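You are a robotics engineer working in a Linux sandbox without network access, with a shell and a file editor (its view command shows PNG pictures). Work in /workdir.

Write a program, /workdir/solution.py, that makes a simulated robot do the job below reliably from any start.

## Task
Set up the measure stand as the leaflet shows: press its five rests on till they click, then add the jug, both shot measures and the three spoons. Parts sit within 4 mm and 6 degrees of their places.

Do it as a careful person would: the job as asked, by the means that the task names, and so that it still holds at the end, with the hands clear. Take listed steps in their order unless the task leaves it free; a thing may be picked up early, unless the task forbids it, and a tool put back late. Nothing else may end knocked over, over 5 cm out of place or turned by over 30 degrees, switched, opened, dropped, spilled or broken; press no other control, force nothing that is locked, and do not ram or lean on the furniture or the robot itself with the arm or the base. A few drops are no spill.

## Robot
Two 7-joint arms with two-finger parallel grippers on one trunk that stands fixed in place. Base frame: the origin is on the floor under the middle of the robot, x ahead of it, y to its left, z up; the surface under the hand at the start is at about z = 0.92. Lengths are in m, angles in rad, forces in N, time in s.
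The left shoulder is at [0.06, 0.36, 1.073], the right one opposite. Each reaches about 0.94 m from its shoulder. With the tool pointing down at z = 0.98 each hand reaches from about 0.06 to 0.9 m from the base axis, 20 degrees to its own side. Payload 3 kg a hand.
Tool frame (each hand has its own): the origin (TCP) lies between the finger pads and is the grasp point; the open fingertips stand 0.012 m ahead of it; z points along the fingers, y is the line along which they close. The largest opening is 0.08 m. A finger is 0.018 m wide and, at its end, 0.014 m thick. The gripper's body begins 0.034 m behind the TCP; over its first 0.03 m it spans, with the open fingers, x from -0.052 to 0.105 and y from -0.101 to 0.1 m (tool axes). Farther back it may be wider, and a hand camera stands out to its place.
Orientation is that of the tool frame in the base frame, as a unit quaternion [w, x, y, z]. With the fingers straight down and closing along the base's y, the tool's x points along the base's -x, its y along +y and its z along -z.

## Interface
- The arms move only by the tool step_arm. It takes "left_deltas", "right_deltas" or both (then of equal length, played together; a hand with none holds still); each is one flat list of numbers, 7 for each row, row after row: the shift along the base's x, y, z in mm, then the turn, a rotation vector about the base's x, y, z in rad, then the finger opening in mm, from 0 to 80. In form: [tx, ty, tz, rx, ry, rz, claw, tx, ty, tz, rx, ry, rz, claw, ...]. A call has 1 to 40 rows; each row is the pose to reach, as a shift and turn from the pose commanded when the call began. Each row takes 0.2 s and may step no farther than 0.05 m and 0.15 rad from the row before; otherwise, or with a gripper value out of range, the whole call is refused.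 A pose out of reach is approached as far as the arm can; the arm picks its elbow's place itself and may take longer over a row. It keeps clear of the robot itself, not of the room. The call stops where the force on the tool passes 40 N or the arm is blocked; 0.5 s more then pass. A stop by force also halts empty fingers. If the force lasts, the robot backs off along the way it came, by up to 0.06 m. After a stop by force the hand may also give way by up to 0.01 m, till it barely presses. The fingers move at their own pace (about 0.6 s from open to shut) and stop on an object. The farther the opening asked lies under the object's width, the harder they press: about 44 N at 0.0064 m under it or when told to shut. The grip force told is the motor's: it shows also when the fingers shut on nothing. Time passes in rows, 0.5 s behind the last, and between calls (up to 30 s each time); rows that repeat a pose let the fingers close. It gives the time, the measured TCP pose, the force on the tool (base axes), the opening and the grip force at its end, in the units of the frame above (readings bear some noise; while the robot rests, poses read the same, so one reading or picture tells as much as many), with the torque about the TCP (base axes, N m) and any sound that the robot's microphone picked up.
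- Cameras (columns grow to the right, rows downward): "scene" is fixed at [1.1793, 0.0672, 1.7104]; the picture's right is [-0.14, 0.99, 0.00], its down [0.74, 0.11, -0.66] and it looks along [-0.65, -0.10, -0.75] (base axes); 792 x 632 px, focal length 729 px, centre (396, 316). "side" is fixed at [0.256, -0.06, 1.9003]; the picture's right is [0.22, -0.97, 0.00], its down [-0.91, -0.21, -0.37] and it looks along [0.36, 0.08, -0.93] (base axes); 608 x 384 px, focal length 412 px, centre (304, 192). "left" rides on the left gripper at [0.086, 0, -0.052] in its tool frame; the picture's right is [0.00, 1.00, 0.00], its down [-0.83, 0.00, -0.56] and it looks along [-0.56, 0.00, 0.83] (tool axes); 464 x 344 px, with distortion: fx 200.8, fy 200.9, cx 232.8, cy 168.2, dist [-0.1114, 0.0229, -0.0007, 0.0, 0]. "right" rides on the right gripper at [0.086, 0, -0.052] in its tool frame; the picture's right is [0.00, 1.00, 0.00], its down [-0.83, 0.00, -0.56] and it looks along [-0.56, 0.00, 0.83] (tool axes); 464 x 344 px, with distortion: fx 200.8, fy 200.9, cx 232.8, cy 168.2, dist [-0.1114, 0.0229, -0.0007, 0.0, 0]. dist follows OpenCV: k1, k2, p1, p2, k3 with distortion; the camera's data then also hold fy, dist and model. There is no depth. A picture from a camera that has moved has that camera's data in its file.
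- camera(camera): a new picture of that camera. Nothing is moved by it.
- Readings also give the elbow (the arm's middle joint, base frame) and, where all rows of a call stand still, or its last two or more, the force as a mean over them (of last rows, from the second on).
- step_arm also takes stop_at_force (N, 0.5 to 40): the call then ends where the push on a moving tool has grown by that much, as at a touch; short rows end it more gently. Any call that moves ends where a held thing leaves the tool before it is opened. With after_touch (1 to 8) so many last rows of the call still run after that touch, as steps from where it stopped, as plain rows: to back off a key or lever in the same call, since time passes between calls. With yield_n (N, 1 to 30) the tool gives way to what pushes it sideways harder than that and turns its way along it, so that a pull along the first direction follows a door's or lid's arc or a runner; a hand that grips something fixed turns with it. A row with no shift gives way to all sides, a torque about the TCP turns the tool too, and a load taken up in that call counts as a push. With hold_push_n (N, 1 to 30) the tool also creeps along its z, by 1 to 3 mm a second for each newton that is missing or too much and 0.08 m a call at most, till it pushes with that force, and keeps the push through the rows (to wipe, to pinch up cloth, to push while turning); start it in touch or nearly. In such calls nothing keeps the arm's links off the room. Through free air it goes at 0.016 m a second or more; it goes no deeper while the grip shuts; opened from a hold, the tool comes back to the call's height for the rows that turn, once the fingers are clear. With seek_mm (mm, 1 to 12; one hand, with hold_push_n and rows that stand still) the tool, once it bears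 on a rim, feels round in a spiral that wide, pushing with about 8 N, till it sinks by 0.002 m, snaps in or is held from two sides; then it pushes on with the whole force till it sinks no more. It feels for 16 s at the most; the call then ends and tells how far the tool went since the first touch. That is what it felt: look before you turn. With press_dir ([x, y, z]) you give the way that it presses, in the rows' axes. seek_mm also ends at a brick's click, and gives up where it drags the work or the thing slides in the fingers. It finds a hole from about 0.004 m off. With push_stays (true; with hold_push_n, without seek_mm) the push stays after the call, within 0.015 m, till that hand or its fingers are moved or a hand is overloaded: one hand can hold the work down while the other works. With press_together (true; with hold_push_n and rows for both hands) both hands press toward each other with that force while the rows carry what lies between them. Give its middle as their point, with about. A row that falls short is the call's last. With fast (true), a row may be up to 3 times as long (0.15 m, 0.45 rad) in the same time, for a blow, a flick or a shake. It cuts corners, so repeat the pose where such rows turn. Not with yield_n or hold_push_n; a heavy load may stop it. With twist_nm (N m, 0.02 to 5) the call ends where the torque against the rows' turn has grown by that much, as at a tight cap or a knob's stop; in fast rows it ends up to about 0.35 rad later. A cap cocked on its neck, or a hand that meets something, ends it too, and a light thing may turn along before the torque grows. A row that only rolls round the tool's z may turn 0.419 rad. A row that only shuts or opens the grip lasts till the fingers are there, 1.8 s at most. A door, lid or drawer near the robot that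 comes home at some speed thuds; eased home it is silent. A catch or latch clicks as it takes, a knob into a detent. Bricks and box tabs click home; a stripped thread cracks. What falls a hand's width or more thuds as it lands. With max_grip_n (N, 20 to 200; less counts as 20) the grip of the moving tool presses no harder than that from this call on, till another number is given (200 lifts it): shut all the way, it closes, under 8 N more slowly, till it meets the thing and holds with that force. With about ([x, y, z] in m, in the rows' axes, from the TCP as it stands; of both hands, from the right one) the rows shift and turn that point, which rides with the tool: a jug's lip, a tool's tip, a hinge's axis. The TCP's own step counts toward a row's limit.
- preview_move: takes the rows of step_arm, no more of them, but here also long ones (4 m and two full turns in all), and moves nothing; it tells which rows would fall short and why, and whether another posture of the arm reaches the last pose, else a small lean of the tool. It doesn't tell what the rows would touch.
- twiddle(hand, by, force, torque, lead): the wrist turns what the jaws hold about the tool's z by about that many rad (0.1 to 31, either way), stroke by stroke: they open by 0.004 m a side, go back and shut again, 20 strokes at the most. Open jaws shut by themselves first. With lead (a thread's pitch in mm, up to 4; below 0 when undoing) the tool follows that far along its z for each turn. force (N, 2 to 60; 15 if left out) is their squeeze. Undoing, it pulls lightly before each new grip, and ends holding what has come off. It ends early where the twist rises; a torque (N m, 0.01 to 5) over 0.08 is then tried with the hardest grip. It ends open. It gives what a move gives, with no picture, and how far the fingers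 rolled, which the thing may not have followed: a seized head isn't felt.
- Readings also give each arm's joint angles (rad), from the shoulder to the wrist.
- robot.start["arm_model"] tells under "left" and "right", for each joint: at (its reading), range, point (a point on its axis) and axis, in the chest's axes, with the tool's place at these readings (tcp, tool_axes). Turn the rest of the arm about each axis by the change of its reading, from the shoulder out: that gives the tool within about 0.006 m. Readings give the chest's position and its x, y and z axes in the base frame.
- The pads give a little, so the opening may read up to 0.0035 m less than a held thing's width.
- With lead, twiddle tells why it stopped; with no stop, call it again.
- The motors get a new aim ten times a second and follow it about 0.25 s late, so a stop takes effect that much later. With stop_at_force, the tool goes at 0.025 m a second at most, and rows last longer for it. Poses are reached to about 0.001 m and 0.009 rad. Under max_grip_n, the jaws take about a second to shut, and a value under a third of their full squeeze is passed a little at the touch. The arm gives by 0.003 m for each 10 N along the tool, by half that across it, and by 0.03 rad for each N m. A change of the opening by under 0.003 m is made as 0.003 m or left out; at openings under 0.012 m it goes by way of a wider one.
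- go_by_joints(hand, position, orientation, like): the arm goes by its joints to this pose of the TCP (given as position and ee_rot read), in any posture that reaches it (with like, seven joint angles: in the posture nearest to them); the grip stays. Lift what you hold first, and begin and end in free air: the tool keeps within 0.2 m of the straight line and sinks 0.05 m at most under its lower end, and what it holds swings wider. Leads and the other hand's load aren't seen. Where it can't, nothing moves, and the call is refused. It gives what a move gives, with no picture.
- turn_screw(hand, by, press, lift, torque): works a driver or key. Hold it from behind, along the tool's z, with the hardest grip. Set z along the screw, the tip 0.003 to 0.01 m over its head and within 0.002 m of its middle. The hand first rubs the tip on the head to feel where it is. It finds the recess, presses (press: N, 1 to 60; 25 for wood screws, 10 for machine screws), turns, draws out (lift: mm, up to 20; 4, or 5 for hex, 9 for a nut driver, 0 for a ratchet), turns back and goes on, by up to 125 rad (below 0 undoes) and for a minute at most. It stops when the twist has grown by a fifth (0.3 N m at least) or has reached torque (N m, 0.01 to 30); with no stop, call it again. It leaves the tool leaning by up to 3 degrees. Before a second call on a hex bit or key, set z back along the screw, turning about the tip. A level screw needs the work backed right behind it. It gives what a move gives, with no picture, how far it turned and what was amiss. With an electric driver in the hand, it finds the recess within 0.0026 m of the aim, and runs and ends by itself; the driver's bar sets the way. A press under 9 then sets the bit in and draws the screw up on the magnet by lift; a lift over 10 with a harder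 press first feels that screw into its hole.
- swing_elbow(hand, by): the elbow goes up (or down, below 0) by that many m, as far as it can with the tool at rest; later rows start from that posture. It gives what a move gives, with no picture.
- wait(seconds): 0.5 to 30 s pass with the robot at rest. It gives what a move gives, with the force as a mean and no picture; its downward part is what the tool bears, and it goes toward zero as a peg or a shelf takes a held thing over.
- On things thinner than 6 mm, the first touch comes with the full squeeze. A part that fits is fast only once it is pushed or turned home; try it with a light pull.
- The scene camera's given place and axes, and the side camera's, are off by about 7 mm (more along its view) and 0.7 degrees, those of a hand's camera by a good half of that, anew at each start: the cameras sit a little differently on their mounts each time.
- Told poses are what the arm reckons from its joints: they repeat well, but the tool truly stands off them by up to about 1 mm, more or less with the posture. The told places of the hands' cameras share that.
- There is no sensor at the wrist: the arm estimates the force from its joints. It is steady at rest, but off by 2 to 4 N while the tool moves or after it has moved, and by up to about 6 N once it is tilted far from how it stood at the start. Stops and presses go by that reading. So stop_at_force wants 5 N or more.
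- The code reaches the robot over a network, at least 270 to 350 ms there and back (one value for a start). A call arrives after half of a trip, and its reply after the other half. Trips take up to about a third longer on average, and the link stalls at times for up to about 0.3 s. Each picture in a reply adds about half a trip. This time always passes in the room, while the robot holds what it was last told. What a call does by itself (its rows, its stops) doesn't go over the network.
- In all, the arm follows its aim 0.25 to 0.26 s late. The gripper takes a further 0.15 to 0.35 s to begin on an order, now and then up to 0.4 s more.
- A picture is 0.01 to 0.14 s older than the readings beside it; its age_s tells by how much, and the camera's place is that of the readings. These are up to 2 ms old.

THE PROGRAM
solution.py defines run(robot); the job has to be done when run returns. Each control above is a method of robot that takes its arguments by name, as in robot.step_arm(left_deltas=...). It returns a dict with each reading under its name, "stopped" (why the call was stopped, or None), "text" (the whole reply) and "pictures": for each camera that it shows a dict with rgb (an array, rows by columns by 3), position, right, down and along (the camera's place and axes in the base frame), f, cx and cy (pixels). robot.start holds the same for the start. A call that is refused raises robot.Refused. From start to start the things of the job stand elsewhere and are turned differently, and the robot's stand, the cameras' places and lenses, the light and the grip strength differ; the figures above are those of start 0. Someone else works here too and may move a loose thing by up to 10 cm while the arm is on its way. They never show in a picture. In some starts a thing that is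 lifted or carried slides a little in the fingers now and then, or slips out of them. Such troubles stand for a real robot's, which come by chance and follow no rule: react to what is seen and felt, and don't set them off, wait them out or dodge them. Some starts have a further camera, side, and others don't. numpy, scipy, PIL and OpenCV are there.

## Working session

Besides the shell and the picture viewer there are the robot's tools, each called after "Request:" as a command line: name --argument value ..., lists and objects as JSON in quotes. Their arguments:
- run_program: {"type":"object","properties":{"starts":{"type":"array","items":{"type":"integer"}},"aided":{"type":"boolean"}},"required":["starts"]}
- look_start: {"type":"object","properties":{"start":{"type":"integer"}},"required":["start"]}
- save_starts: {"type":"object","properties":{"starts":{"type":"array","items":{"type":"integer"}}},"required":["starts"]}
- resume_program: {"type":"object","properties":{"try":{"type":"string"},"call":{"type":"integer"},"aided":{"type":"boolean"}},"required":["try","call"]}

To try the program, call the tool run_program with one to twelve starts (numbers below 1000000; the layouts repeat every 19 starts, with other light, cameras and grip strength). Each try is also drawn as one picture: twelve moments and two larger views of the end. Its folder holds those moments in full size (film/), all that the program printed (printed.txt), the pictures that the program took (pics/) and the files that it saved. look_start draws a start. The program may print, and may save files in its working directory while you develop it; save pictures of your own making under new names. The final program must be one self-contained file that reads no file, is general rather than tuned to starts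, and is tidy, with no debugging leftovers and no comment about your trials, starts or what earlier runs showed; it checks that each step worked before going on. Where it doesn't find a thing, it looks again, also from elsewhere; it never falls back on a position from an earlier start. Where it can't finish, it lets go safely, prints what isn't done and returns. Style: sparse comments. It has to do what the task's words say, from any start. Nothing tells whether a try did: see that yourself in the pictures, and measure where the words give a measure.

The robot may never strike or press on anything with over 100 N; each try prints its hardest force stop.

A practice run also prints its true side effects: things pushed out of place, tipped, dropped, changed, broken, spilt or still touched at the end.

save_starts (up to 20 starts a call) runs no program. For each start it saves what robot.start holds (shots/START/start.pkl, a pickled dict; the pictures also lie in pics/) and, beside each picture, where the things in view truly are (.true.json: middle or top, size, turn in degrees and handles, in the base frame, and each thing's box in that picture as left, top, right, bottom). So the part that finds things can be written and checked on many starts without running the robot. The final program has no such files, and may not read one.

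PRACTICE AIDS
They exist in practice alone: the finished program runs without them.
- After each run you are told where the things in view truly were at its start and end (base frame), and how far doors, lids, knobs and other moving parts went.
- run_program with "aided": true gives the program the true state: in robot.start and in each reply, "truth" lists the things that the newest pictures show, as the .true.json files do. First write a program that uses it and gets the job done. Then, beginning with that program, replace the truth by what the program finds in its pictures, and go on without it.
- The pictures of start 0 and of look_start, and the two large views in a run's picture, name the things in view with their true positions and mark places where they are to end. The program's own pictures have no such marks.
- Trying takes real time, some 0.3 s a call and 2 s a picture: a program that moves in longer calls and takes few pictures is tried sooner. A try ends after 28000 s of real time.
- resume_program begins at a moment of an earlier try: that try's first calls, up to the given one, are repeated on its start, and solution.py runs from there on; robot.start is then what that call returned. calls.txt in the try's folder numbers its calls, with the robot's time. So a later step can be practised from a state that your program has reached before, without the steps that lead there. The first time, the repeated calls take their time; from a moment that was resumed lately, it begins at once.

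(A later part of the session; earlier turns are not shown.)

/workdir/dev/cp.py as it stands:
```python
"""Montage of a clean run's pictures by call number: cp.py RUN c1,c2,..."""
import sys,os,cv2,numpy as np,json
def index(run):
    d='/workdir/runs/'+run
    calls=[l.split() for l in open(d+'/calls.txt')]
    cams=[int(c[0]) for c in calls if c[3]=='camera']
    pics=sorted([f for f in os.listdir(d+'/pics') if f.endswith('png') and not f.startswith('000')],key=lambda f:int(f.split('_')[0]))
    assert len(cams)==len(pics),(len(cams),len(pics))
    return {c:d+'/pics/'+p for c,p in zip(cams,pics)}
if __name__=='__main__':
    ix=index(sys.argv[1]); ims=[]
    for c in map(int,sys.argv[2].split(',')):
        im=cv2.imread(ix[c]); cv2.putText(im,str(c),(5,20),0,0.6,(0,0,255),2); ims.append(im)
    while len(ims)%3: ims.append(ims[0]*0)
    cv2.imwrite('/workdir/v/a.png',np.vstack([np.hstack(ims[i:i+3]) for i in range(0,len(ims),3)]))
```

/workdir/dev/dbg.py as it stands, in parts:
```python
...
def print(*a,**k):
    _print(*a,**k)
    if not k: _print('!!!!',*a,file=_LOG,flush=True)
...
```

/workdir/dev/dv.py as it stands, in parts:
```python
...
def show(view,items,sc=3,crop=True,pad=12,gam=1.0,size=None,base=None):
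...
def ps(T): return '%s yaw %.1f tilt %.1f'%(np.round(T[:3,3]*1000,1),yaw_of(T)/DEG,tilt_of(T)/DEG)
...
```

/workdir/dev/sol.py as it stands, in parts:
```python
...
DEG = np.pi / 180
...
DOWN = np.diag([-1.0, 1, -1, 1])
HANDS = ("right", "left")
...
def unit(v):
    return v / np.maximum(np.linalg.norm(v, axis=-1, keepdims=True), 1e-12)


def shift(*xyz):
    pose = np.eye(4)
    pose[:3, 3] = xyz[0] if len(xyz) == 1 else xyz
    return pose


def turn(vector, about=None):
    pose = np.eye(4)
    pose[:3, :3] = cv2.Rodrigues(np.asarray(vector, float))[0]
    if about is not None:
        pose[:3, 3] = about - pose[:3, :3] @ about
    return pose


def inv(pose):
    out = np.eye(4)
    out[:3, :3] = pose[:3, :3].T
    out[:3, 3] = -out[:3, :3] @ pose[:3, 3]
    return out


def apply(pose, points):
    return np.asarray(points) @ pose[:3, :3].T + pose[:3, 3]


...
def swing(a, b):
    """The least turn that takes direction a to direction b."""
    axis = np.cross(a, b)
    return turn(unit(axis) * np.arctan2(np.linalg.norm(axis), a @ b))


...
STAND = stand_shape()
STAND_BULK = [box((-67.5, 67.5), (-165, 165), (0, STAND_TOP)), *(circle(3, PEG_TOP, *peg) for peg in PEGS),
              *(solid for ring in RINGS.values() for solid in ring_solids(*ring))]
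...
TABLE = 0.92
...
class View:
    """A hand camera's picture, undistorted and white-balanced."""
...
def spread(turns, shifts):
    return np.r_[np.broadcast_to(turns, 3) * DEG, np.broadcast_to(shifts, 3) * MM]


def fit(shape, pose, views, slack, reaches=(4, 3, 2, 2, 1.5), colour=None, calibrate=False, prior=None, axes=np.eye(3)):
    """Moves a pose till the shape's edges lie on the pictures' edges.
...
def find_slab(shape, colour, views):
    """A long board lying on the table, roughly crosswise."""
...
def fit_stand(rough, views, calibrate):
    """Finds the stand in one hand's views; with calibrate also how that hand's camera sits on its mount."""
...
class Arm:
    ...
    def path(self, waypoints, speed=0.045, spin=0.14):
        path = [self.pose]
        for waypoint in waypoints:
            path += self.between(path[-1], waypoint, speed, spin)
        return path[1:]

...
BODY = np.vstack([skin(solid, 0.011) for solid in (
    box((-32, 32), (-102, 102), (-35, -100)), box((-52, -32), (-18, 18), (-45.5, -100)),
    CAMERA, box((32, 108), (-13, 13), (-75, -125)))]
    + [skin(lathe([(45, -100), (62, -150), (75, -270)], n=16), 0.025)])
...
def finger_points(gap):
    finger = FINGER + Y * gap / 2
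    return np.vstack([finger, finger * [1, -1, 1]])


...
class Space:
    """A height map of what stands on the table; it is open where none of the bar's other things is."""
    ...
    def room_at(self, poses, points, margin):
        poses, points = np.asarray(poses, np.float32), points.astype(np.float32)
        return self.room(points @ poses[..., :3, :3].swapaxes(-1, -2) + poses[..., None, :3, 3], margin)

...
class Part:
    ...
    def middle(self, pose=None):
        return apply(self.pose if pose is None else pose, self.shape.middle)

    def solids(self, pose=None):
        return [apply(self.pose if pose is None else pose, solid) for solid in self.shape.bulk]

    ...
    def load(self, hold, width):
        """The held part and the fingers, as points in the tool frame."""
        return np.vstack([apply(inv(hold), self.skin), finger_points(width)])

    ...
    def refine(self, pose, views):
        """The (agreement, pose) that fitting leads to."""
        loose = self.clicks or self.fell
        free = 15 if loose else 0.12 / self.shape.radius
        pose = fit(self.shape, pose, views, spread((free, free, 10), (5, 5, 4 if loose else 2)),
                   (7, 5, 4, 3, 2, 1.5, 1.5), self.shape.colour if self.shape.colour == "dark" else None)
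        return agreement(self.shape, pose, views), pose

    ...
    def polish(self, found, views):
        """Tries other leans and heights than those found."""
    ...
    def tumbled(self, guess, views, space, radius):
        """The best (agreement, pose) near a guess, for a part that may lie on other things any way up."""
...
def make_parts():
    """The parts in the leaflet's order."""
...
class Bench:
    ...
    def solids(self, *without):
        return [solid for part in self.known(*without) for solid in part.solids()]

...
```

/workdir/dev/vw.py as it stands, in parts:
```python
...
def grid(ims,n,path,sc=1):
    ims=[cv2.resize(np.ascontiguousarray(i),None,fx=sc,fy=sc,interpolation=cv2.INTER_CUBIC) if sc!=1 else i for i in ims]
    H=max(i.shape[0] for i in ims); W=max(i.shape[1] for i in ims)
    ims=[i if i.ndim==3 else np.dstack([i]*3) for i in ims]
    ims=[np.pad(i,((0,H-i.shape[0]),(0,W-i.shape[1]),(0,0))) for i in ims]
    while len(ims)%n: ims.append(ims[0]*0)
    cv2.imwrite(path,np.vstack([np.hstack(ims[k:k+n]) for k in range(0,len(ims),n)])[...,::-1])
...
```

View /workdir/v/a.png

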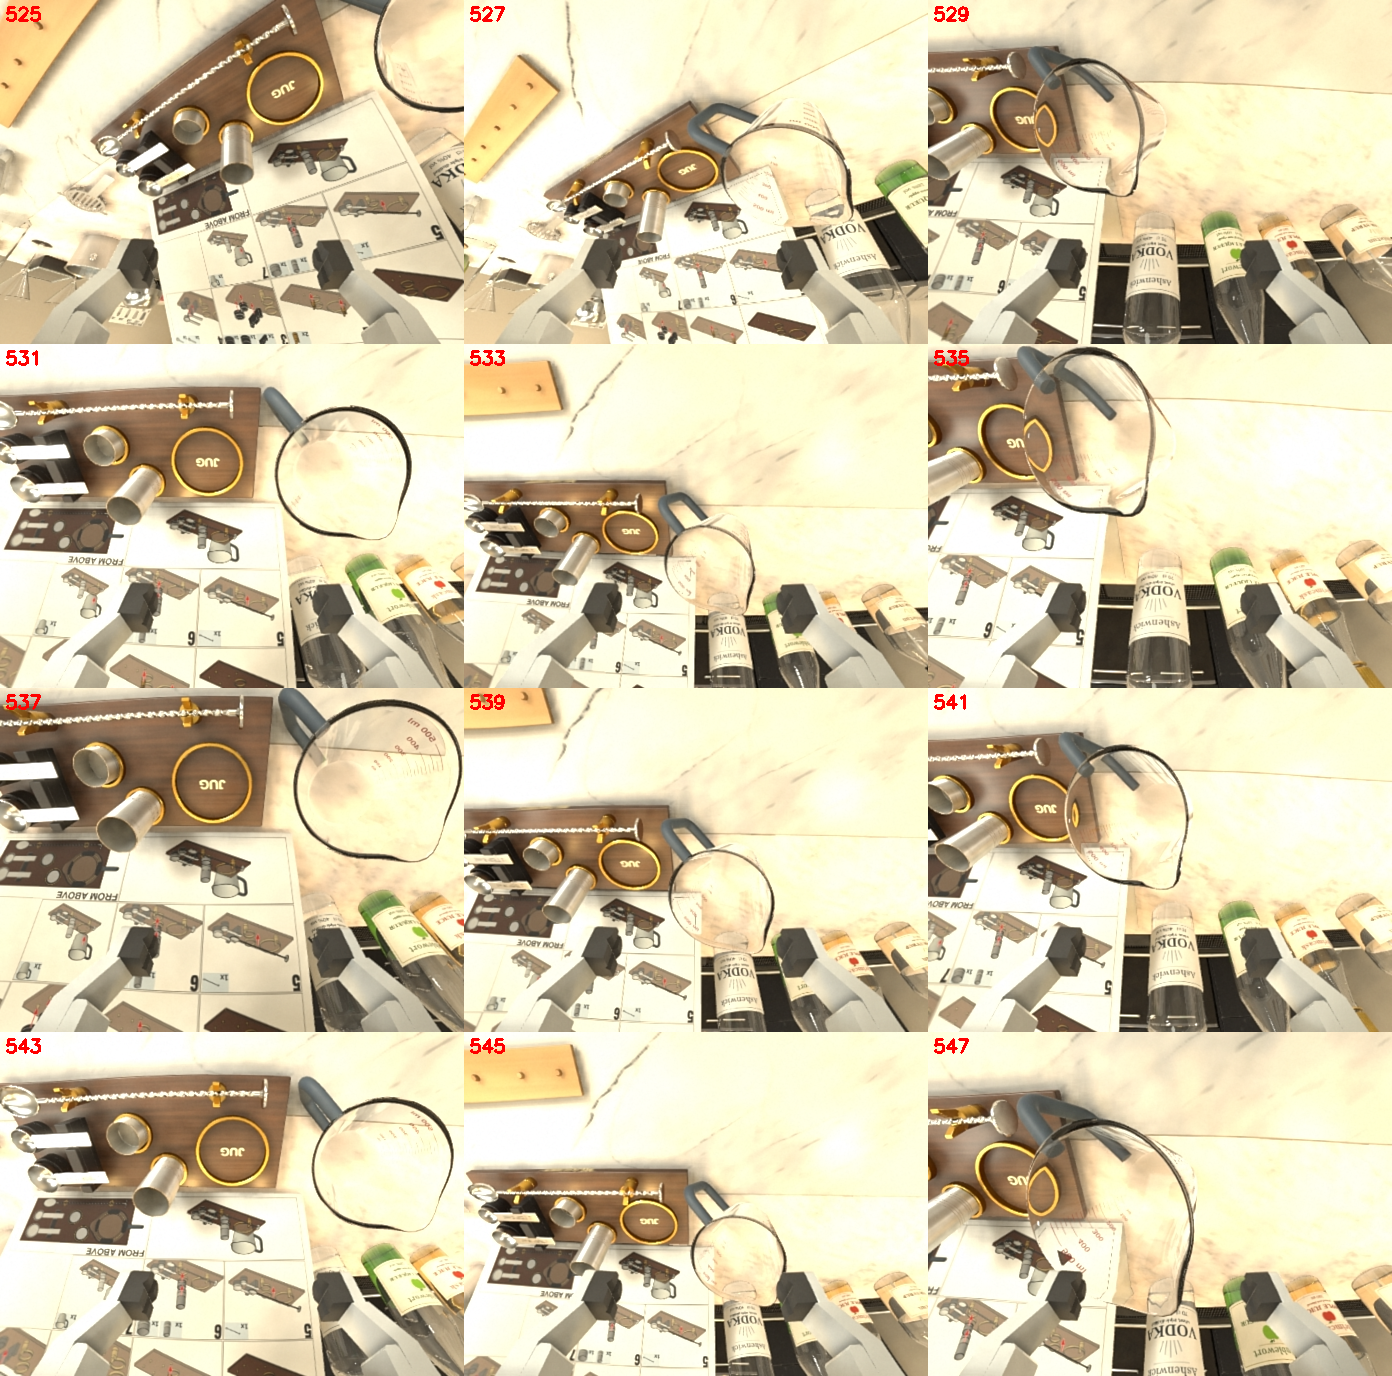

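```bash
cd /workdir && python3 -c "
import cv2,numpy as np
f=['05_1126s','06_1736s','08_3096s','11_4904s']
ims=[cv2.imread('runs/026_start142/film/%s.png'%n) for n in f]
print(ims[0].shape)
ims=[cv2.resize(i[270:510,320:640],None,fx=2.2,fy=2.2,interpolation=cv2.INTER_CUBIC) for i in ims]
cv2.imwrite('v/a.png',np.vstack([np.hstack(ims[:2]),np.hstack(ims[2:])]))"
```

```text
(400, 640, 3)
```

View /workdir/v/a.png

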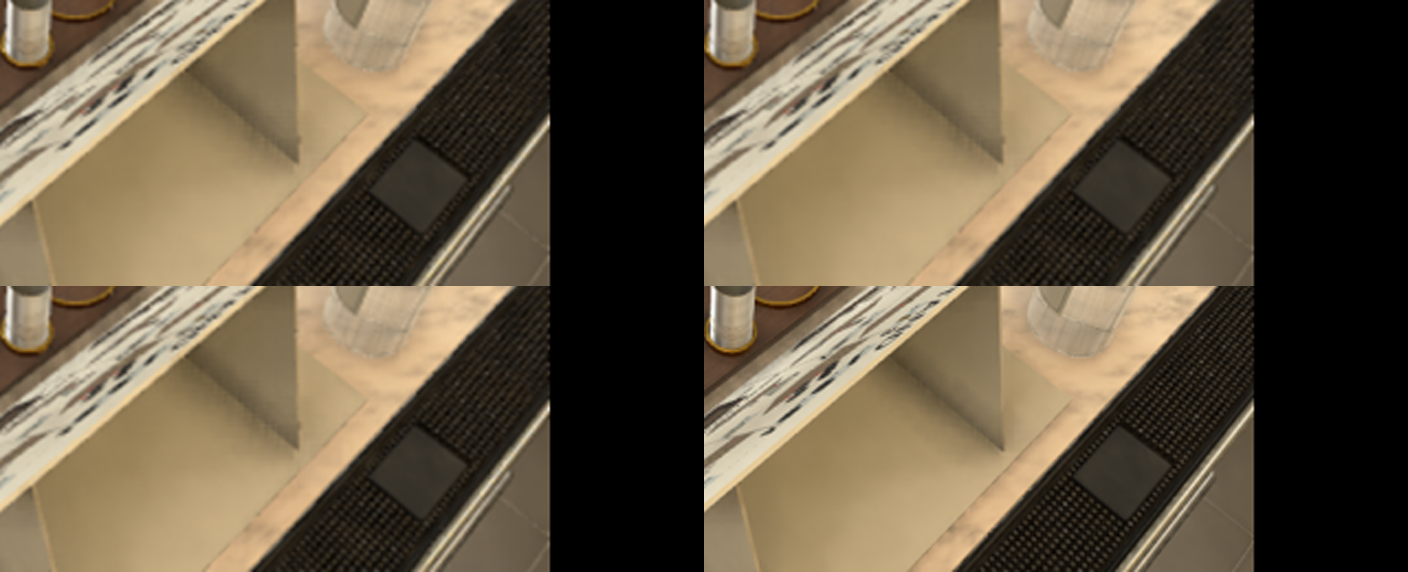

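```bash
cd /workdir && python3 -c "
import cv2,numpy as np
f=['05_1126s','06_1736s','08_3096s','11_4904s']
ims=[cv2.imread('runs/026_start142/film/%s.png'%n) for n in f]
ims=[cv2.resize(i[170:320,260:460],None,fx=3.4,fy=3.4,interpolation=cv2.INTER_CUBIC) for i in ims]
cv2.imwrite('v/a.png',np.vstack([np.hstack(ims[:2]),np.hstack(ims[2:])]))"
```

```text
(no output)
```

View /workdir/v/a.png

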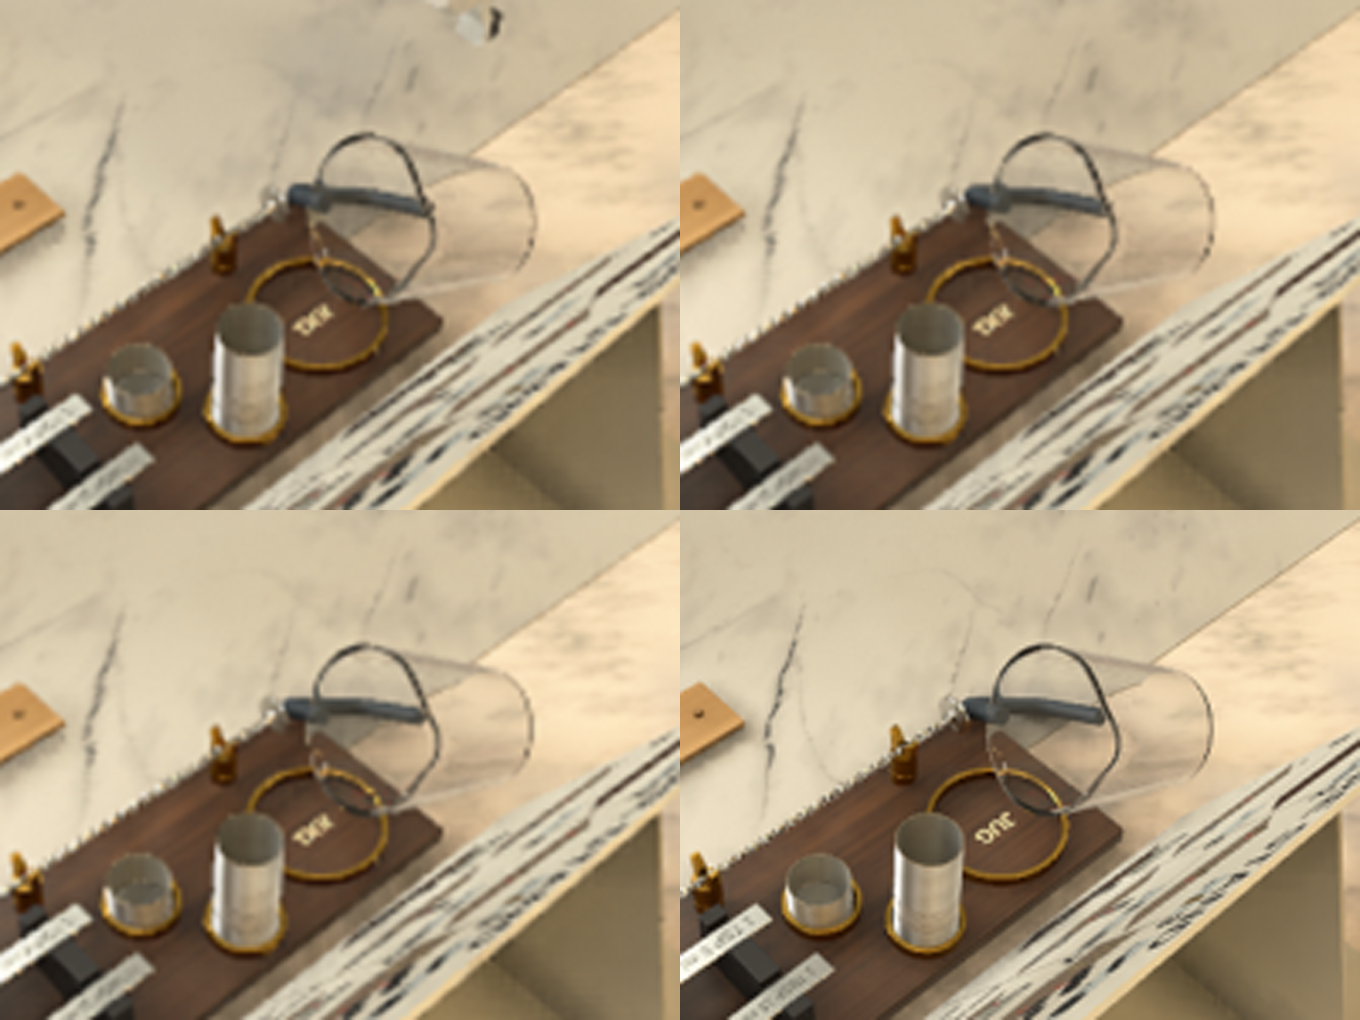

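```bash
cd /workdir && cat src/d_find.py && cat dev/dv.py | head -80 && nproc
```

```text
# ---------------------------------------------------------------- searching

def peaks(score, apart, least, count):
    """The places on the table where a map is highest."""
    score, found = score.copy(), []
    while len(found) < count:
        _, top, _, (j, i) = cv2.minMaxLoc(score)
        if top < least:
            break
        found.append(np.array([*(AREA[0] + np.array([i, j]) * CELL), TABLE]))
        cv2.circle(score, (j, i), int(apart / CELL), -1, -1)
    return found


def colour_map(views, colour, height):
    layers = [view.from_above(view.tone(colour), height) for view in views]
    return sum(tone * weight for tone, weight in layers) / (sum(weight for _, weight in layers) + 0.2)


def outline_map(shape, lie, views):
    """Where a shape's rim, or else its outline from above, is found in the views."""
    if lie[2, 2] > 0.7:
        path = shape.wires[0][0]
        points, tangents = (path[1:] + path[:-1]) / 2, np.diff(path, axis=0)
    else:
        points, tangents, _ = shape.edges(inv(shift(0, 0, 1) @ DOWN) @ lie, 3 * MM)
    points, tangents = apply(lie, points), tangents @ lie[:3, :3].T
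    layers = [view.from_above(view.rgb, TABLE + np.median(points[:, 2])) for view in views]
    field = sum(edge_field(rgb) * weight[..., None] for rgb, weight in layers)
    field /= (sum(weight for _, weight in layers) + 0.3)[..., None]
    radii, doubled = np.hypot(points[:, 0], points[:, 1]), np.exp(-2j * np.arctan2(tangents[:, 1], tangents[:, 0]))
    # Each direction counts alike, or any long straight edge would match.
    doubled /= (np.abs(doubled - doubled[:, None]) < 0.5).sum(1)
    doubled /= np.abs(doubled).sum()
    half, best = int(radii.max() / CELL) + 2, np.zeros(GRID, np.float32)
    for yaw in np.arange(0, 2 * np.pi, 0.003 / np.clip(np.ptp(radii), 0.0001, 0.02)):
        cells = np.round(apply(turn(Z * yaw), points)[:, :2] / CELL).astype(int) + half
        kernel = np.zeros((2 * half + 1, 2 * half + 1), complex)
        np.add.at(kernel, tuple(cells.T), doubled * np.exp(-2j * yaw))
        match = cv2.filter2D(field[..., 0], -1, kernel.real) + cv2.filter2D(field[..., 1], -1, kernel.imag)
        best = np.maximum(best, match)
    return best


def sweep(shape, poses, views, slides=np.zeros((1, 3))):
    """Tries each pose with these shifts; gives (score, pose) at its best place, best first."""
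    ranked = []
    for pose in poses:
        total, count = np.zeros(len(slides)), np.full(len(slides), 10.0)
        for view in views:
            contour = Contour(shape, pose, view, 4.0, masked=False)
            if shape.colour:
                contour.keep(contour.signs != 0)
            if len(contour.uv) < 4:
                continue
            seen = contour.seen.astype(np.float32) + (slides @ view.pose[:3, :3]).astype(np.float32)[:, None]
            uv = FOCAL * seen[..., :2] / np.maximum(seen[..., 2:], 0.005) + MIDDLE.astype(np.float32)
            field = cv2.remap(view.slope(shape.colour), uv, None, cv2.INTER_NEAREST)
            nx, ny = contour.normal.T.astype(np.float32)
            if shape.colour:
                value = np.clip(-(field[..., 0] * nx + field[..., 1] * ny) * contour.signs, -1, 0.8)
            else:
                value = field[..., 0] * (nx * nx - ny * ny) + field[..., 1] * (2 * nx * ny)
            total += value.sum(1)
            count += (field[..., 2].sum(1) + len(nx)) / 2
        best = np.argmax(total / count)
        ranked.append((total[best] / count[best], shift(slides[best]) @ pose))
    return sorted(ranked, key=first, reverse=True)


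def agreement(shape, pose, views):
    """The share of a shape's edges that the pictures show, less where its colour is missing."""
    found = count = 0
    for view in views:
        contour = Contour(shape, pose, view)
        if shape.colour:
            contour.keep(contour.signs != 0)
        if len(contour.uv) < 4:
            continue
        gap, strength = contour.search(view, 1.5)
        value = ramp(strength, 0.25, 0.55) * np.exp(-(gap / 1.2) ** 2)
        if shape.colour == "glitter":
            value *= pick(view.tone("glitter"), contour.uv)
        if shape.colour in ("black", "brass"):
            inside = view.cover([apply(pose, s) for s in shape.solids]) & view.clear
            beside = pick(view.tone(shape.colour), contour.uv + 2.5 * contour.normal)
            value *= (1 - 0.6 * beside) * ramp(view.tone(shape.colour)[inside].sum() / (inside.sum() + 1), 0.2, 0.65)
        found, count = found + value.sum(), count + len(value)
    return found / (count + 10)


def find_slab(shape, colour, views):
    """A long board lying on the table, roughly crosswise."""
    size = np.ptp(shape.solids[0], axis=0)
    score = cv2.blur(colour_map(views, colour, TABLE + 0.01), (int(size[1] / CELL), int(size[0] / CELL)))
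    outline, best = Shape(shape.solids, colour=colour), (0, None)
    for seed in peaks(score, 0.08, 0.25, 2):
        poses = [shift(seed) @ turn(Z * yaw * DEG) for yaw in range(-40, 41, 2)]
        best = max(best, sweep(outline, poses, views, disc(0.04, 0.004))[0], key=first)
    if best[0] < 0.2:
        return None
    slack = spread((0.05, 0.05, 3), (8, 8, 0.2))
    pose = fit(outline, best[1], views, slack, (8, 6, 4), colour)
    pose = sweep(outline, [pose @ shift(Y * along) for along in np.arange(-0.06, 0.06, 0.003)], views)[0][1]
    return fit(outline, pose, views, slack, (6, 4, 3), colour)


def fit_stand(rough, views, calibrate):
    """Finds the stand in one hand's views; with calibrate also how that hand's camera sits on its mount."""
    mounts, hand = views[0].mounts, views[0].hand
    guesses = [rough, *(find_slab(STAND, "walnut", [view]) for view in views[1:])]
    prior = nudge(rough, np.median([offset(rough, guess) for guess in guesses if guess is not None], 0))
    prior[2, 3] = TABLE
    slab, slack, found = Shape(STAND.solids), spread((0.05, 0.05, 3), (10, 10, 0.7)), []
    stages = ((slab, "walnut", (16, 12, 8, 6, 4)), (slab, "dark", (8, 6, 4)), (STAND, "dark", (6, 5, 4, 3, 2, 2)))
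    for mount in [shift(Z * depth * MM) for depth in (0, -8, 8)] if calibrate else [mounts[hand]]:
        mounts[hand], stand = mount, prior
        for shape, colour, reaches in stages:
            stand = fit(shape, stand, views, slack, reaches, colour, calibrate, prior)
        found.append((agreement(STAND, stand, views), stand, mounts[hand]))
    _, stand, mounts[hand] = max(found, key=first)
    stand = fit(STAND, stand, views, slack, (4, 3, 3, 2, 2, 2, 1.5, 1.5), "dark", calibrate, prior)
    return agreement(STAND, stand, views), stand
import sys; sys.path.insert(0,'/workdir/dev')
from sol import *
from vw import load, grid
def mkviews(S,mounts=None):
    mounts=mounts or {'left':np.eye(4),'right':np.eye(4)}
    V=[]
    for s in S:
        T=np.eye(4); T[:3,:3]=s['R']; T[:3,3]=s['tcp']
        V.append(View(s,s['hand'],T,s.get('gap',0.08),mounts))
    return V
def show(view,items,sc=3,crop=True,pad=12,gam=1.0,size=None,base=None):
    im=(np.clip((view.rgb if base is None else np.dstack([base]*3))*0.85,0,1)**gam*255).astype('uint8').copy()
    im[~view.clear]=(im[~view.clear]*0.7+np.array([0,0,70])).astype('uint8')
    C=[Contour(s,p,view) for s,p in items]
    uv=np.vstack([c.uv for c in C]) if C else np.zeros((0,2))
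    x0,y0,x1,y1=0,0,*SIZE
    if crop and len(uv):
        x0,y0=np.maximum(uv.min(0).astype(int)-pad,0); x1,y1=np.minimum(uv.max(0).astype(int)+pad,SIZE)
    if size: sc=min(size[0]/(x1-x0),size[1]/(y1-y0))
    im=cv2.resize(im[y0:y1,x0:x1],None,fx=sc,fy=sc,interpolation=cv2.INTER_CUBIC)
    for p in uv: cv2.circle(im,tuple(np.round(((p-[x0,y0]+0.5)*sc-0.5)*8).astype(int)),8,(255,0,255),-1,cv2.LINE_AA,3)
    return im
def fitshape(make,p0,obs,free=None,iters=6,calib=False,reaches=(3,3,2,2,1.5,1.5),pw=0.02,colour=None):
    """obs: list of [pose,views,slack]; shape params by finite differences on nearest contour"""
    from scipy.spatial import cKDTree
    p=dict(p0); keys=free or list(p); priors=[o[0] for o in obs]
    for reach in reaches:
        sh=make(**p); alt=[make(**{**p,k:p[k]+0.2}) for k in keys]
        n=len(keys); N=n+6*len(obs)+12; A=np.zeros((N,N)); b=np.zeros(N)
        A[:n,:n]+=np.eye(n)*pw; b[:n]-=pw*np.array([p[k]-p0[k] for k in keys])
        mounts=obs[0][1][0].mounts
        for j,h in enumerate(HANDS):
            a=n+6*len(obs)+6*j; st=spread(.5,5)**-2.0*(1 if calib else 1e9)
            A[a:a+6,a:a+6]+=np.diag(st); b[a:a+6]-=st*offset(np.eye(4),mounts[h])*calib
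        res=[]
        for i,(pose,views,slack) in enumerate(obs):
            a=n+6*i; A[a:a+6,a:a+6]+=np.diag(slack**-2.0); b[a:a+6]-=slack**-2.0*offset(priors[i],pose)
            for v in views:
                c=Contour(sh,pose,v,2.0)
                if len(c.uv)<4: continue
                g,s=c.search(v,reach,colour); w=s**2/(1+(g/(0.45*reach))**2)**2
                J=np.zeros((len(g),N))
                for k,al in enumerate(alt):
                    c2=Contour(al,pose,v,0.5)
                    d,ix=cKDTree(np.c_[c2.points*2000,c2.normal*3]).query(np.c_[c.points*2000,c.normal*3])
                    J[:,k]=((c2.uv[ix]-c.uv)*c.normal).sum(1)/0.2*(d<2)
                J[:,a:a+6]=np.c_[np.cross(c.points-pose[:3,3],c.pull),c.pull]
                m=n+6*len(obs)+6*HANDS.index(v.hand)
                J[:,m:m+6]=-np.c_[np.cross(c.seen,c.pull_seen),c.pull_seen]
                A+=(J.T*w)@J; b+=(J.T*w)@g; res.append((np.sum(w*g*g),np.sum(w),len(w)))
        st=np.linalg.solve(A,b)
        for k,key in enumerate(keys): p[key]+=st[k]
        for i,o in enumerate(obs): o[0]=nudge(o[0],st[n+6*i:n+6*i+6])
        if calib:
            for j,h in enumerate(HANDS):
                a=n+6*len(obs)+6*j; mounts[h]=mounts[h]@nudge(np.eye(4),st[a:a+6])
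    r=np.sum(res,0); print('rms',np.sqrt(r[0]/r[1]).round(3),'w',(r[1]/r[2]).round(2),{k:round(float(p[k]),2) for k in keys})
    return p
def ps(T): return '%s yaw %.1f tilt %.1f'%(np.round(T[:3,3]*1000,1),yaw_of(T)/DEG,tilt_of(T)/DEG)
def pm(m): return {h:(np.round(offset(np.eye(4),m[h])[:3]/DEG,2).tolist(),np.round(m[h][:3,3]*1000,2).tolist()) for h in m}
def raw(run,idx,n=4,sc=1,crop=None):
    S=load(run); ims=[S[i]['rgb'] if crop is None else S[i]['rgb'][crop[1]:crop[3],crop[0]:crop[2]] for i in idx]
    grid(ims,n,'/workdir/v/a.png',sc)
import glob as _g
def loadrun(f):
    import pickle
    S=pickle.load(open(f,'rb')); mounts={k:v.copy() for k,v in S[-1]['mounts'].items()}
    V=mkviews(S,mounts)
    for v,s in zip(V,S): v.tag=s.get('tag'); v.truth=s.get('truth'); v.stand=s.get('stand')
    return V
def mosaic(V,h,step=0.0015):
    L=[v.from_above(v.rgb,TABLE+h) for v in V]
    im=sum(a*w[...,None] for a,w in L)/(sum(w for _,w in L)[...,None]+1e-3)
    return (np.clip(im*0.85,0,1)*255).astype('uint8')[::-1,::-1]
from vw import dec
_cache={}
def shots(run,lo=0,hi=None):
    import pickle
    if run not in _cache: _cache[run]=pickle.load(open(_g.glob(f'/workdir/runs/{run}*/shots.pkl')[0],'rb'))
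    return _cache[run]
2
```

```bash
cd /workdir && export OMP_NUM_THREADS=1 && cat > dev/clean.py <<'E'
"""Views from a clean run's pictures."""
import sys,json; sys.path.insert(0,'/workdir/dev')
from dv import *
from cp import index
s34,c34=0.56/np.hypot(.56,.83),0.83/np.hypot(.56,.83)
CAM=shift(0.086,0,-0.052); CAM[:3,:3]=np.c_[[0,1,0],[-c34,0,-s34],[-s34,0,c34]]
def view(path,mounts,gap=0.08):
    d=json.load(open(path[:-3]+'json')); d['rgb']=cv2.imread(path)[...,::-1]
    for k in ('position','right','down','along'): d[k]=np.array(d[k])
    T=shift(d['position']); T[:3,:3]=np.c_[d['right'],d['down'],d['along']]
    return View(d,path.split('_')[-1][:-4],T@inv(CAM),gap,mounts)
def boot(run):
    ix=index(run); mounts={h:np.eye(4) for h in HANDS}; cs=sorted(ix)
    for k in (0,6):
        V=[view(ix[c],mounts) for c in cs[k:k+6]]
        rough=find_slab(STAND,'walnut',V[:1]); sc,stand=fit_stand(rough,V,True); print(V[0].hand,V[-1].hand,sc,ps(stand))
    return ix,mounts,stand
E
cat > /tmp/j1.py <<'E'
import sys; sys.path.insert(0,'/workdir/dev')
from clean import *
import pickle,time
ix,mounts,stand=boot('026_start142')
V={c:view(ix[c],mounts) for c in ix if 500<c<700}
stand2=fit(STAND, stand, [V[511],V[515],V[505]], spread((0.15, 0.15, 0.7), (2, 2, 0.7)), (7, 5, 3, 2, 1.5, 1.5), "dark"); print(ps(stand2))
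pickle.dump((ix,mounts,stand,stand2),open('/tmp/j1.pkl','wb'))
parts=make_parts(); jug=parts[-1]; jug.fell=True
for p in parts[:-1]: p.pose=stand2@p.place; p.done=True
space=Space(stand,[apply(stand2,s) for s in STAND_BULK]+[s for p in parts[:-1] for s in p.solids()])
views=[V[c] for c in (505,507,511,529,531,533)]
t=time.time()
guess=shift(0.66,0.04,TABLE)
sc,pose=jug.tumbled(guess,views,space,0.05); print(sc,ps(pose),jug.middle(pose),time.time()-t)
grid([show(v,[(jug.shape,pose)],size=(460,380)) for v in views],3,'/workdir/v/a.png',1)
E
python3 /tmp/j1.py
```

```text
right right 0.7981429111934638 [ 635.8 -147.5  918.9] yaw 0.1 tilt 0.0
left left 0.7992053413573124 [ 636.5 -148.2  919.8] yaw 0.1 tilt 0.0
[ 634.9 -146.5  920. ] yaw -0.0 tilt 0.0
0.6651108681896215 [658.  106.4 935.4] yaw 134.9 tilt 26.8 [0.62984559 0.07925951 0.97613907] 196.29285287857056
```

View /workdir/v/a.png

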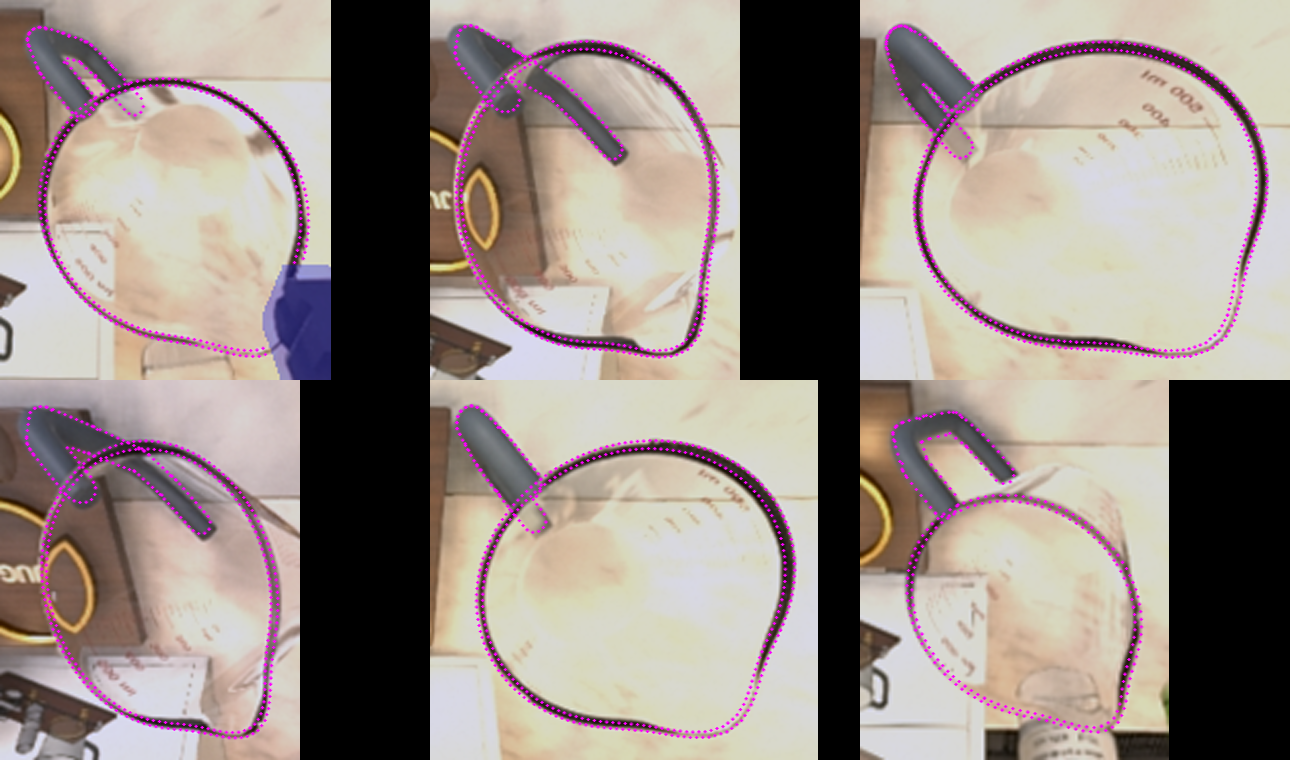

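```bash
cd /workdir && export OMP_NUM_THREADS=1 && cat > /tmp/j2.py <<'E'
import sys; sys.path.insert(0,'/workdir/dev')
from clean import *
import pickle,time
ix,mounts,stand,stand2=pickle.load(open('/tmp/j1.pkl','rb'))
calls={int(l.split()[0]):float(l.split()[1]) for l in open('/workdir/runs/026_start142/calls.txt')}
cs=[c for c in sorted(ix) if 500<c<700]
V={c:view(ix[c],mounts) for c in cs}
parts=make_parts(); jug=parts[-1]; jug.fell=True
best=None
views=[V[c] for c in (505,507,511)]
for az in range(0,360,45):
    p=shift(.658,.1064,.9354)@turn(turn(Z*az*DEG)[:3,0]*26.8*DEG)@turn(Z*134.9*DEG)
    r=jug.refine(p,views)
    if best is None or r[0]>best[0]: best=r
r=jug.polish(best,views); pose=r[1]; print(r[0],ps(pose),pose[:3,2])
for i in range(0,len(cs)-2,2):
    views=[V[c] for c in cs[i:i+3]]
    sc,p=jug.refine(pose,views); sc,p=jug.refine(p,views)
    print(cs[i],calls[cs[i]],'%.2f'%sc,ps(p),p[:3,2].round(2),'low %.1f'%(apply(p,jug.shape.corners)[:,2].min()*1000))
    if sc>0.45: pose=p
E
python3 /tmp/j2.py
```

```text
0.6754004306085383 [657.8 106.3 935.6] yaw 134.9 tilt 26.8 [-0.3275142  -0.30986207  0.8925917 ]
505 861.1 0.64 [658.3 107.  935.7] yaw 134.8 tilt 27.4 [-0.33 -0.32  0.89] low 918.2
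509 866.6 0.65 [658.7 106.7 935.3] yaw 134.4 tilt 27.6 [-0.34 -0.31  0.89] low 917.7
515 895.9 0.76 [657.1 107.6 934.4] yaw 134.8 tilt 27.0 [-0.33 -0.32  0.89] low 917.1
519 902.0 0.66 [660.7 107.6 936.1] yaw 133.8 tilt 28.6 [-0.36 -0.32  0.88] low 917.9
525 927.8 0.63 [658.3 106.4 935.3] yaw 134.6 tilt 26.9 [-0.33 -0.31  0.89] low 918.1
529 946.8 0.67 [657.6 106.1 934.7] yaw 134.8 tilt 26.2 [-0.32 -0.3   0.9 ] low 917.9
533 952.9 0.66 [658.1 106.4 935.5] yaw 135.1 tilt 27.1 [-0.33 -0.31  0.89] low 918.2
537 966.4 0.68 [657.8 106.4 935.5] yaw 135.0 tilt 26.9 [-0.33 -0.31  0.89] low 918.3
541 985.5 0.68 [658.1 106.6 935.3] yaw 134.8 tilt 27.1 [-0.33 -0.31  0.89] low 918.0
545 991.5 0.50 [659.7 105.7 935.9] yaw 133.8 tilt 27.5 [-0.34 -0.31  0.89] low 918.4
549 1006.8 0.20 [656.6 107.1 934.4] yaw 133.8 tilt 26.8 [-0.31 -0.33  0.89] low 917.3
553 1042.6 0.15 [655.4 105.2 932. ] yaw 132.9 tilt 23.9 [-0.28 -0.3   0.91] low 916.7
557 1048.8 0.18 [655.5 106.1 934.8] yaw 133.7 tilt 25.1 [-0.3  -0.3   0.91] low 918.7
564 1075.0 0.21 [659.  107.1 936.8] yaw 133.7 tilt 28.9 [-0.36 -0.32  0.88] low 918.4
571 1099.3 0.17 [659.2 105.  934.1] yaw 133.0 tilt 27.7 [-0.35 -0.31  0.89] low 916.5
575 1104.5 0.16 [656.8 105.8 929.1] yaw 132.0 tilt 26.0 [-0.29 -0.33  0.9 ] low 912.4
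579 1126.4 0.16 [657.7 105.4 933.3] yaw 132.1 tilt 24.6 [-0.29 -0.3   0.91] low 917.5
583 1132.5 0.22 [653.6 107.7 938. ] yaw 137.2 tilt 25.3 [-0.28 -0.32  0.9 ] low 921.8
587 1149.0 0.19 [659.2 106.8 937.1] yaw 133.1 tilt 26.5 [-0.32 -0.31  0.89] low 920.1
591 1164.5 0.15 [661.  105.6 937.2] yaw 133.5 tilt 28.5 [-0.37 -0.3   0.88] low 919.1
595 1170.7 0.15 [660.  106.1 932.6] yaw 133.4 tilt 26.9 [-0.35 -0.29  0.89] low 915.5
599 1191.0 0.17 [658.  105.1 937.6] yaw 133.6 tilt 26.7 [-0.33 -0.3   0.89] low 920.5
603 1207.7 0.23 [654.7 106.9 937.1] yaw 134.2 tilt 26.3 [-0.3  -0.33  0.9 ] low 920.3
607 1213.8 0.19 [660.  105.4 935.6] yaw 132.8 tilt 26.2 [-0.33 -0.3   0.9 ] low 918.9
611 1234.7 0.21 [659.5 108.7 938.1] yaw 135.4 tilt 29.6 [-0.36 -0.34  0.87] low 919.3
615 1251.5 0.20 [661.4 106.6 937.6] yaw 134.4 tilt 29.5 [-0.37 -0.33  0.87] low 918.9
619 1257.2 0.20 [661.2 104.4 935.6] yaw 132.1 tilt 27.9 [-0.36 -0.3   0.88] low 917.9
623 1293.7 0.22 [653.8 105.  933.7] yaw 133.0 tilt 24.7 [-0.29 -0.3   0.91] low 917.9
627 1309.9 0.22 [653.1 107.5 937.8] yaw 136.9 tilt 26.1 [-0.29 -0.33  0.9 ] low 921.1
631 1316.0 0.20 [658.1 104.  935.6] yaw 131.4 tilt 27.0 [-0.32 -0.32  0.89] low 918.4
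639 1343.1 0.22 [653.  107.1 938.1] yaw 137.3 tilt 25.6 [-0.28 -0.33  0.9 ] low 921.7
643 1349.1 0.22 [656.3 104.2 934.9] yaw 132.3 tilt 27.9 [-0.31 -0.35  0.88] low 917.2
654 1377.9 0.21 [653.8 107.1 939.4] yaw 137.6 tilt 26.4 [-0.3  -0.33  0.9 ] low 922.5
658 1384.2 0.20 [655.6 107.  938. ] yaw 136.0 tilt 26.8 [-0.31 -0.32  0.89] low 920.9
665 1411.5 0.20 [657.9 106.8 937.9] yaw 135.5 tilt 27.3 [-0.33 -0.32  0.89] low 920.4
671 1430.7 0.18 [656.1 106.3 939.4] yaw 136.6 tilt 27.0 [-0.32 -0.32  0.89] low 922.1
684 1457.2 0.20 [656.3 109.6 939.1] yaw 136.9 tilt 28.2 [-0.33 -0.34  0.88] low 921.2
```

```bash
cd /workdir && export OMP_NUM_THREADS=1 && cat > /tmp/j3.py <<'E'
import sys; sys.path.insert(0,'/workdir/dev')
from clean import *
import pickle,time
ix,mounts,stand,stand2=pickle.load(open('/tmp/j1.pkl','rb'))
calls={int(l.split()[0]):float(l.split()[1]) for l in open('/workdir/runs/026_start142/calls.txt')}
cs=[c for c in sorted(ix) if 500<c<585]
parts=make_parts(); jug=parts[-1]
pose=shift(.658,.1064,.9354)@swing(Z,unit(np.array([-.33,-.31,.89])))@turn(Z*134.9*DEG)
sp=Space(stand,jug.solids(pose))
print('top',apply(pose,jug.shape.corners)[:,2].max())
for c in cs:
    v=view(ix[c],mounts); print(c,calls[c],v.hand,ps(v.tool@DOWN),'room f %.0f b %.0f'%(sp.room_at(v.tool,finger_points(.08),0)*1000,sp.room_at(v.tool,BODY,0)*1000))
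E
python3 /tmp/j3.py; python3 dev/cp.py 026_start142 545,547,549,551,553,555
```

```text
top 1.0603491364931577
505 861.1 left [ 599.4   49.7 1105.3] yaw 0.2 tilt 8.2 room f 32 b 75
507 864.1 left [ 664.1  113.7 1105.6] yaw 0.0 tilt 8.6 room f 32 b 76
509 866.6 left [ 700.7   49.1 1111.1] yaw 0.2 tilt 0.5 room f 39 b 86
511 869.2 left [ 663.9  -15.7 1106.1] yaw -0.2 tilt 8.4 room f 34 b 78
515 895.9 right [ 545.  -155.8 1111.2] yaw 0.1 tilt 0.1 room f 179 b 226
517 898.9 right [ 544.9 -299.5 1111.2] yaw 0.1 tilt 0.4 room f 179 b 226
519 902.0 right [ 433.8 -227.4 1111.2] yaw 0.1 tilt 0.5 room f 179 b 226
523 924.7 left [ 695.3   35.4 1130.6] yaw -32.7 tilt 11.7 room f 171 b 94
525 927.8 left [ 616.2  -86.5 1131.2] yaw -33.1 tilt 11.7 room f 198 b 137
527 930.7 left [ 563.7   33.9 1108.2] yaw -33.0 tilt 11.5 room f 34 b 79
529 946.8 left [ 648.6  134.9 1127.6] yaw 0.1 tilt 0.3 room f 55 b 102
531 949.8 left [ 649.1   -8.5 1128. ] yaw 0.1 tilt 0.0 room f 56 b 103
533 952.9 left [ 537.    63.  1127.8] yaw 0.1 tilt 0.5 room f 195 b 113
535 963.4 left [ 680.4  126.4 1115.6] yaw -0.1 tilt 0.3 room f 43 b 90
537 966.4 left [ 680.   -17.1 1115.5] yaw -0.1 tilt 0.0 room f 183 b 90
539 969.4 left [ 568.6   53.9 1116. ] yaw -0.1 tilt 0.4 room f 44 b 91
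541 985.5 left [ 649.3  104.5 1122.1] yaw -0.1 tilt 0.4 room f 50 b 97
543 988.4 left [ 649.5  -38.9 1123. ] yaw 0.1 tilt 0.4 room f 86 b 97
545 991.5 left [ 538.1   32.  1122.4] yaw 0.1 tilt 0.6 room f 190 b 108
547 1004.0 left [ 641.7  107.6 1065.3] yaw 0.0 tilt 0.0 room f -7 b 40
549 1006.8 left [ 641.7   -9.4 1064.5] yaw 0.0 tilt 0.0 room f -8 b 39
551 1009.6 left [ 551.    49.4 1064.2] yaw 0.1 tilt 0.6 room f 132 b 39
553 1042.6 left [ 662.   113.4 1119.4] yaw 0.1 tilt 0.5 room f 47 b 94
555 1045.7 left [ 661.9  -31.  1119.4] yaw 0.2 tilt 0.5 room f 78 b 94
557 1048.8 left [ 549.9   41.1 1119.5] yaw 0.2 tilt 0.7 room f 187 b 94
562 1071.9 right [ 571.1  125.  1126. ] yaw 37.5 tilt 11.8 room f 52 b 95
564 1075.0 right [ 658.8   11.5 1126.5] yaw 37.5 tilt 11.8 room f 53 b 95
566 1077.9 right [ 527.7    2.2 1104.1] yaw 38.0 tilt 11.5 room f 171 b 209
571 1099.3 left [ 678.2  143.6 1106. ] yaw -0.2 tilt 8.1 room f 32 b 80
573 1101.9 left [ 714.5   78.4 1111.8] yaw 0.3 tilt 0.6 room f 150 b 86
575 1104.5 left [ 678.    14.  1105.4] yaw -0.1 tilt 8.2 room f 33 b 79
577 1107.3 left [ 612.6   78.4 1105.7] yaw -0.1 tilt 8.2 room f 32 b 75
579 1126.4 left [ 661.3  106.9 1122.6] yaw 0.2 tilt 0.0 room f 50 b 97
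581 1129.5 left [ 661.4  -37.5 1121.6] yaw 0.3 tilt 0.4 room f 85 b 96
583 1132.5 left [ 550.2   35.3 1122.4] yaw -0.2 tilt 0.4 room f 190 b 97
```

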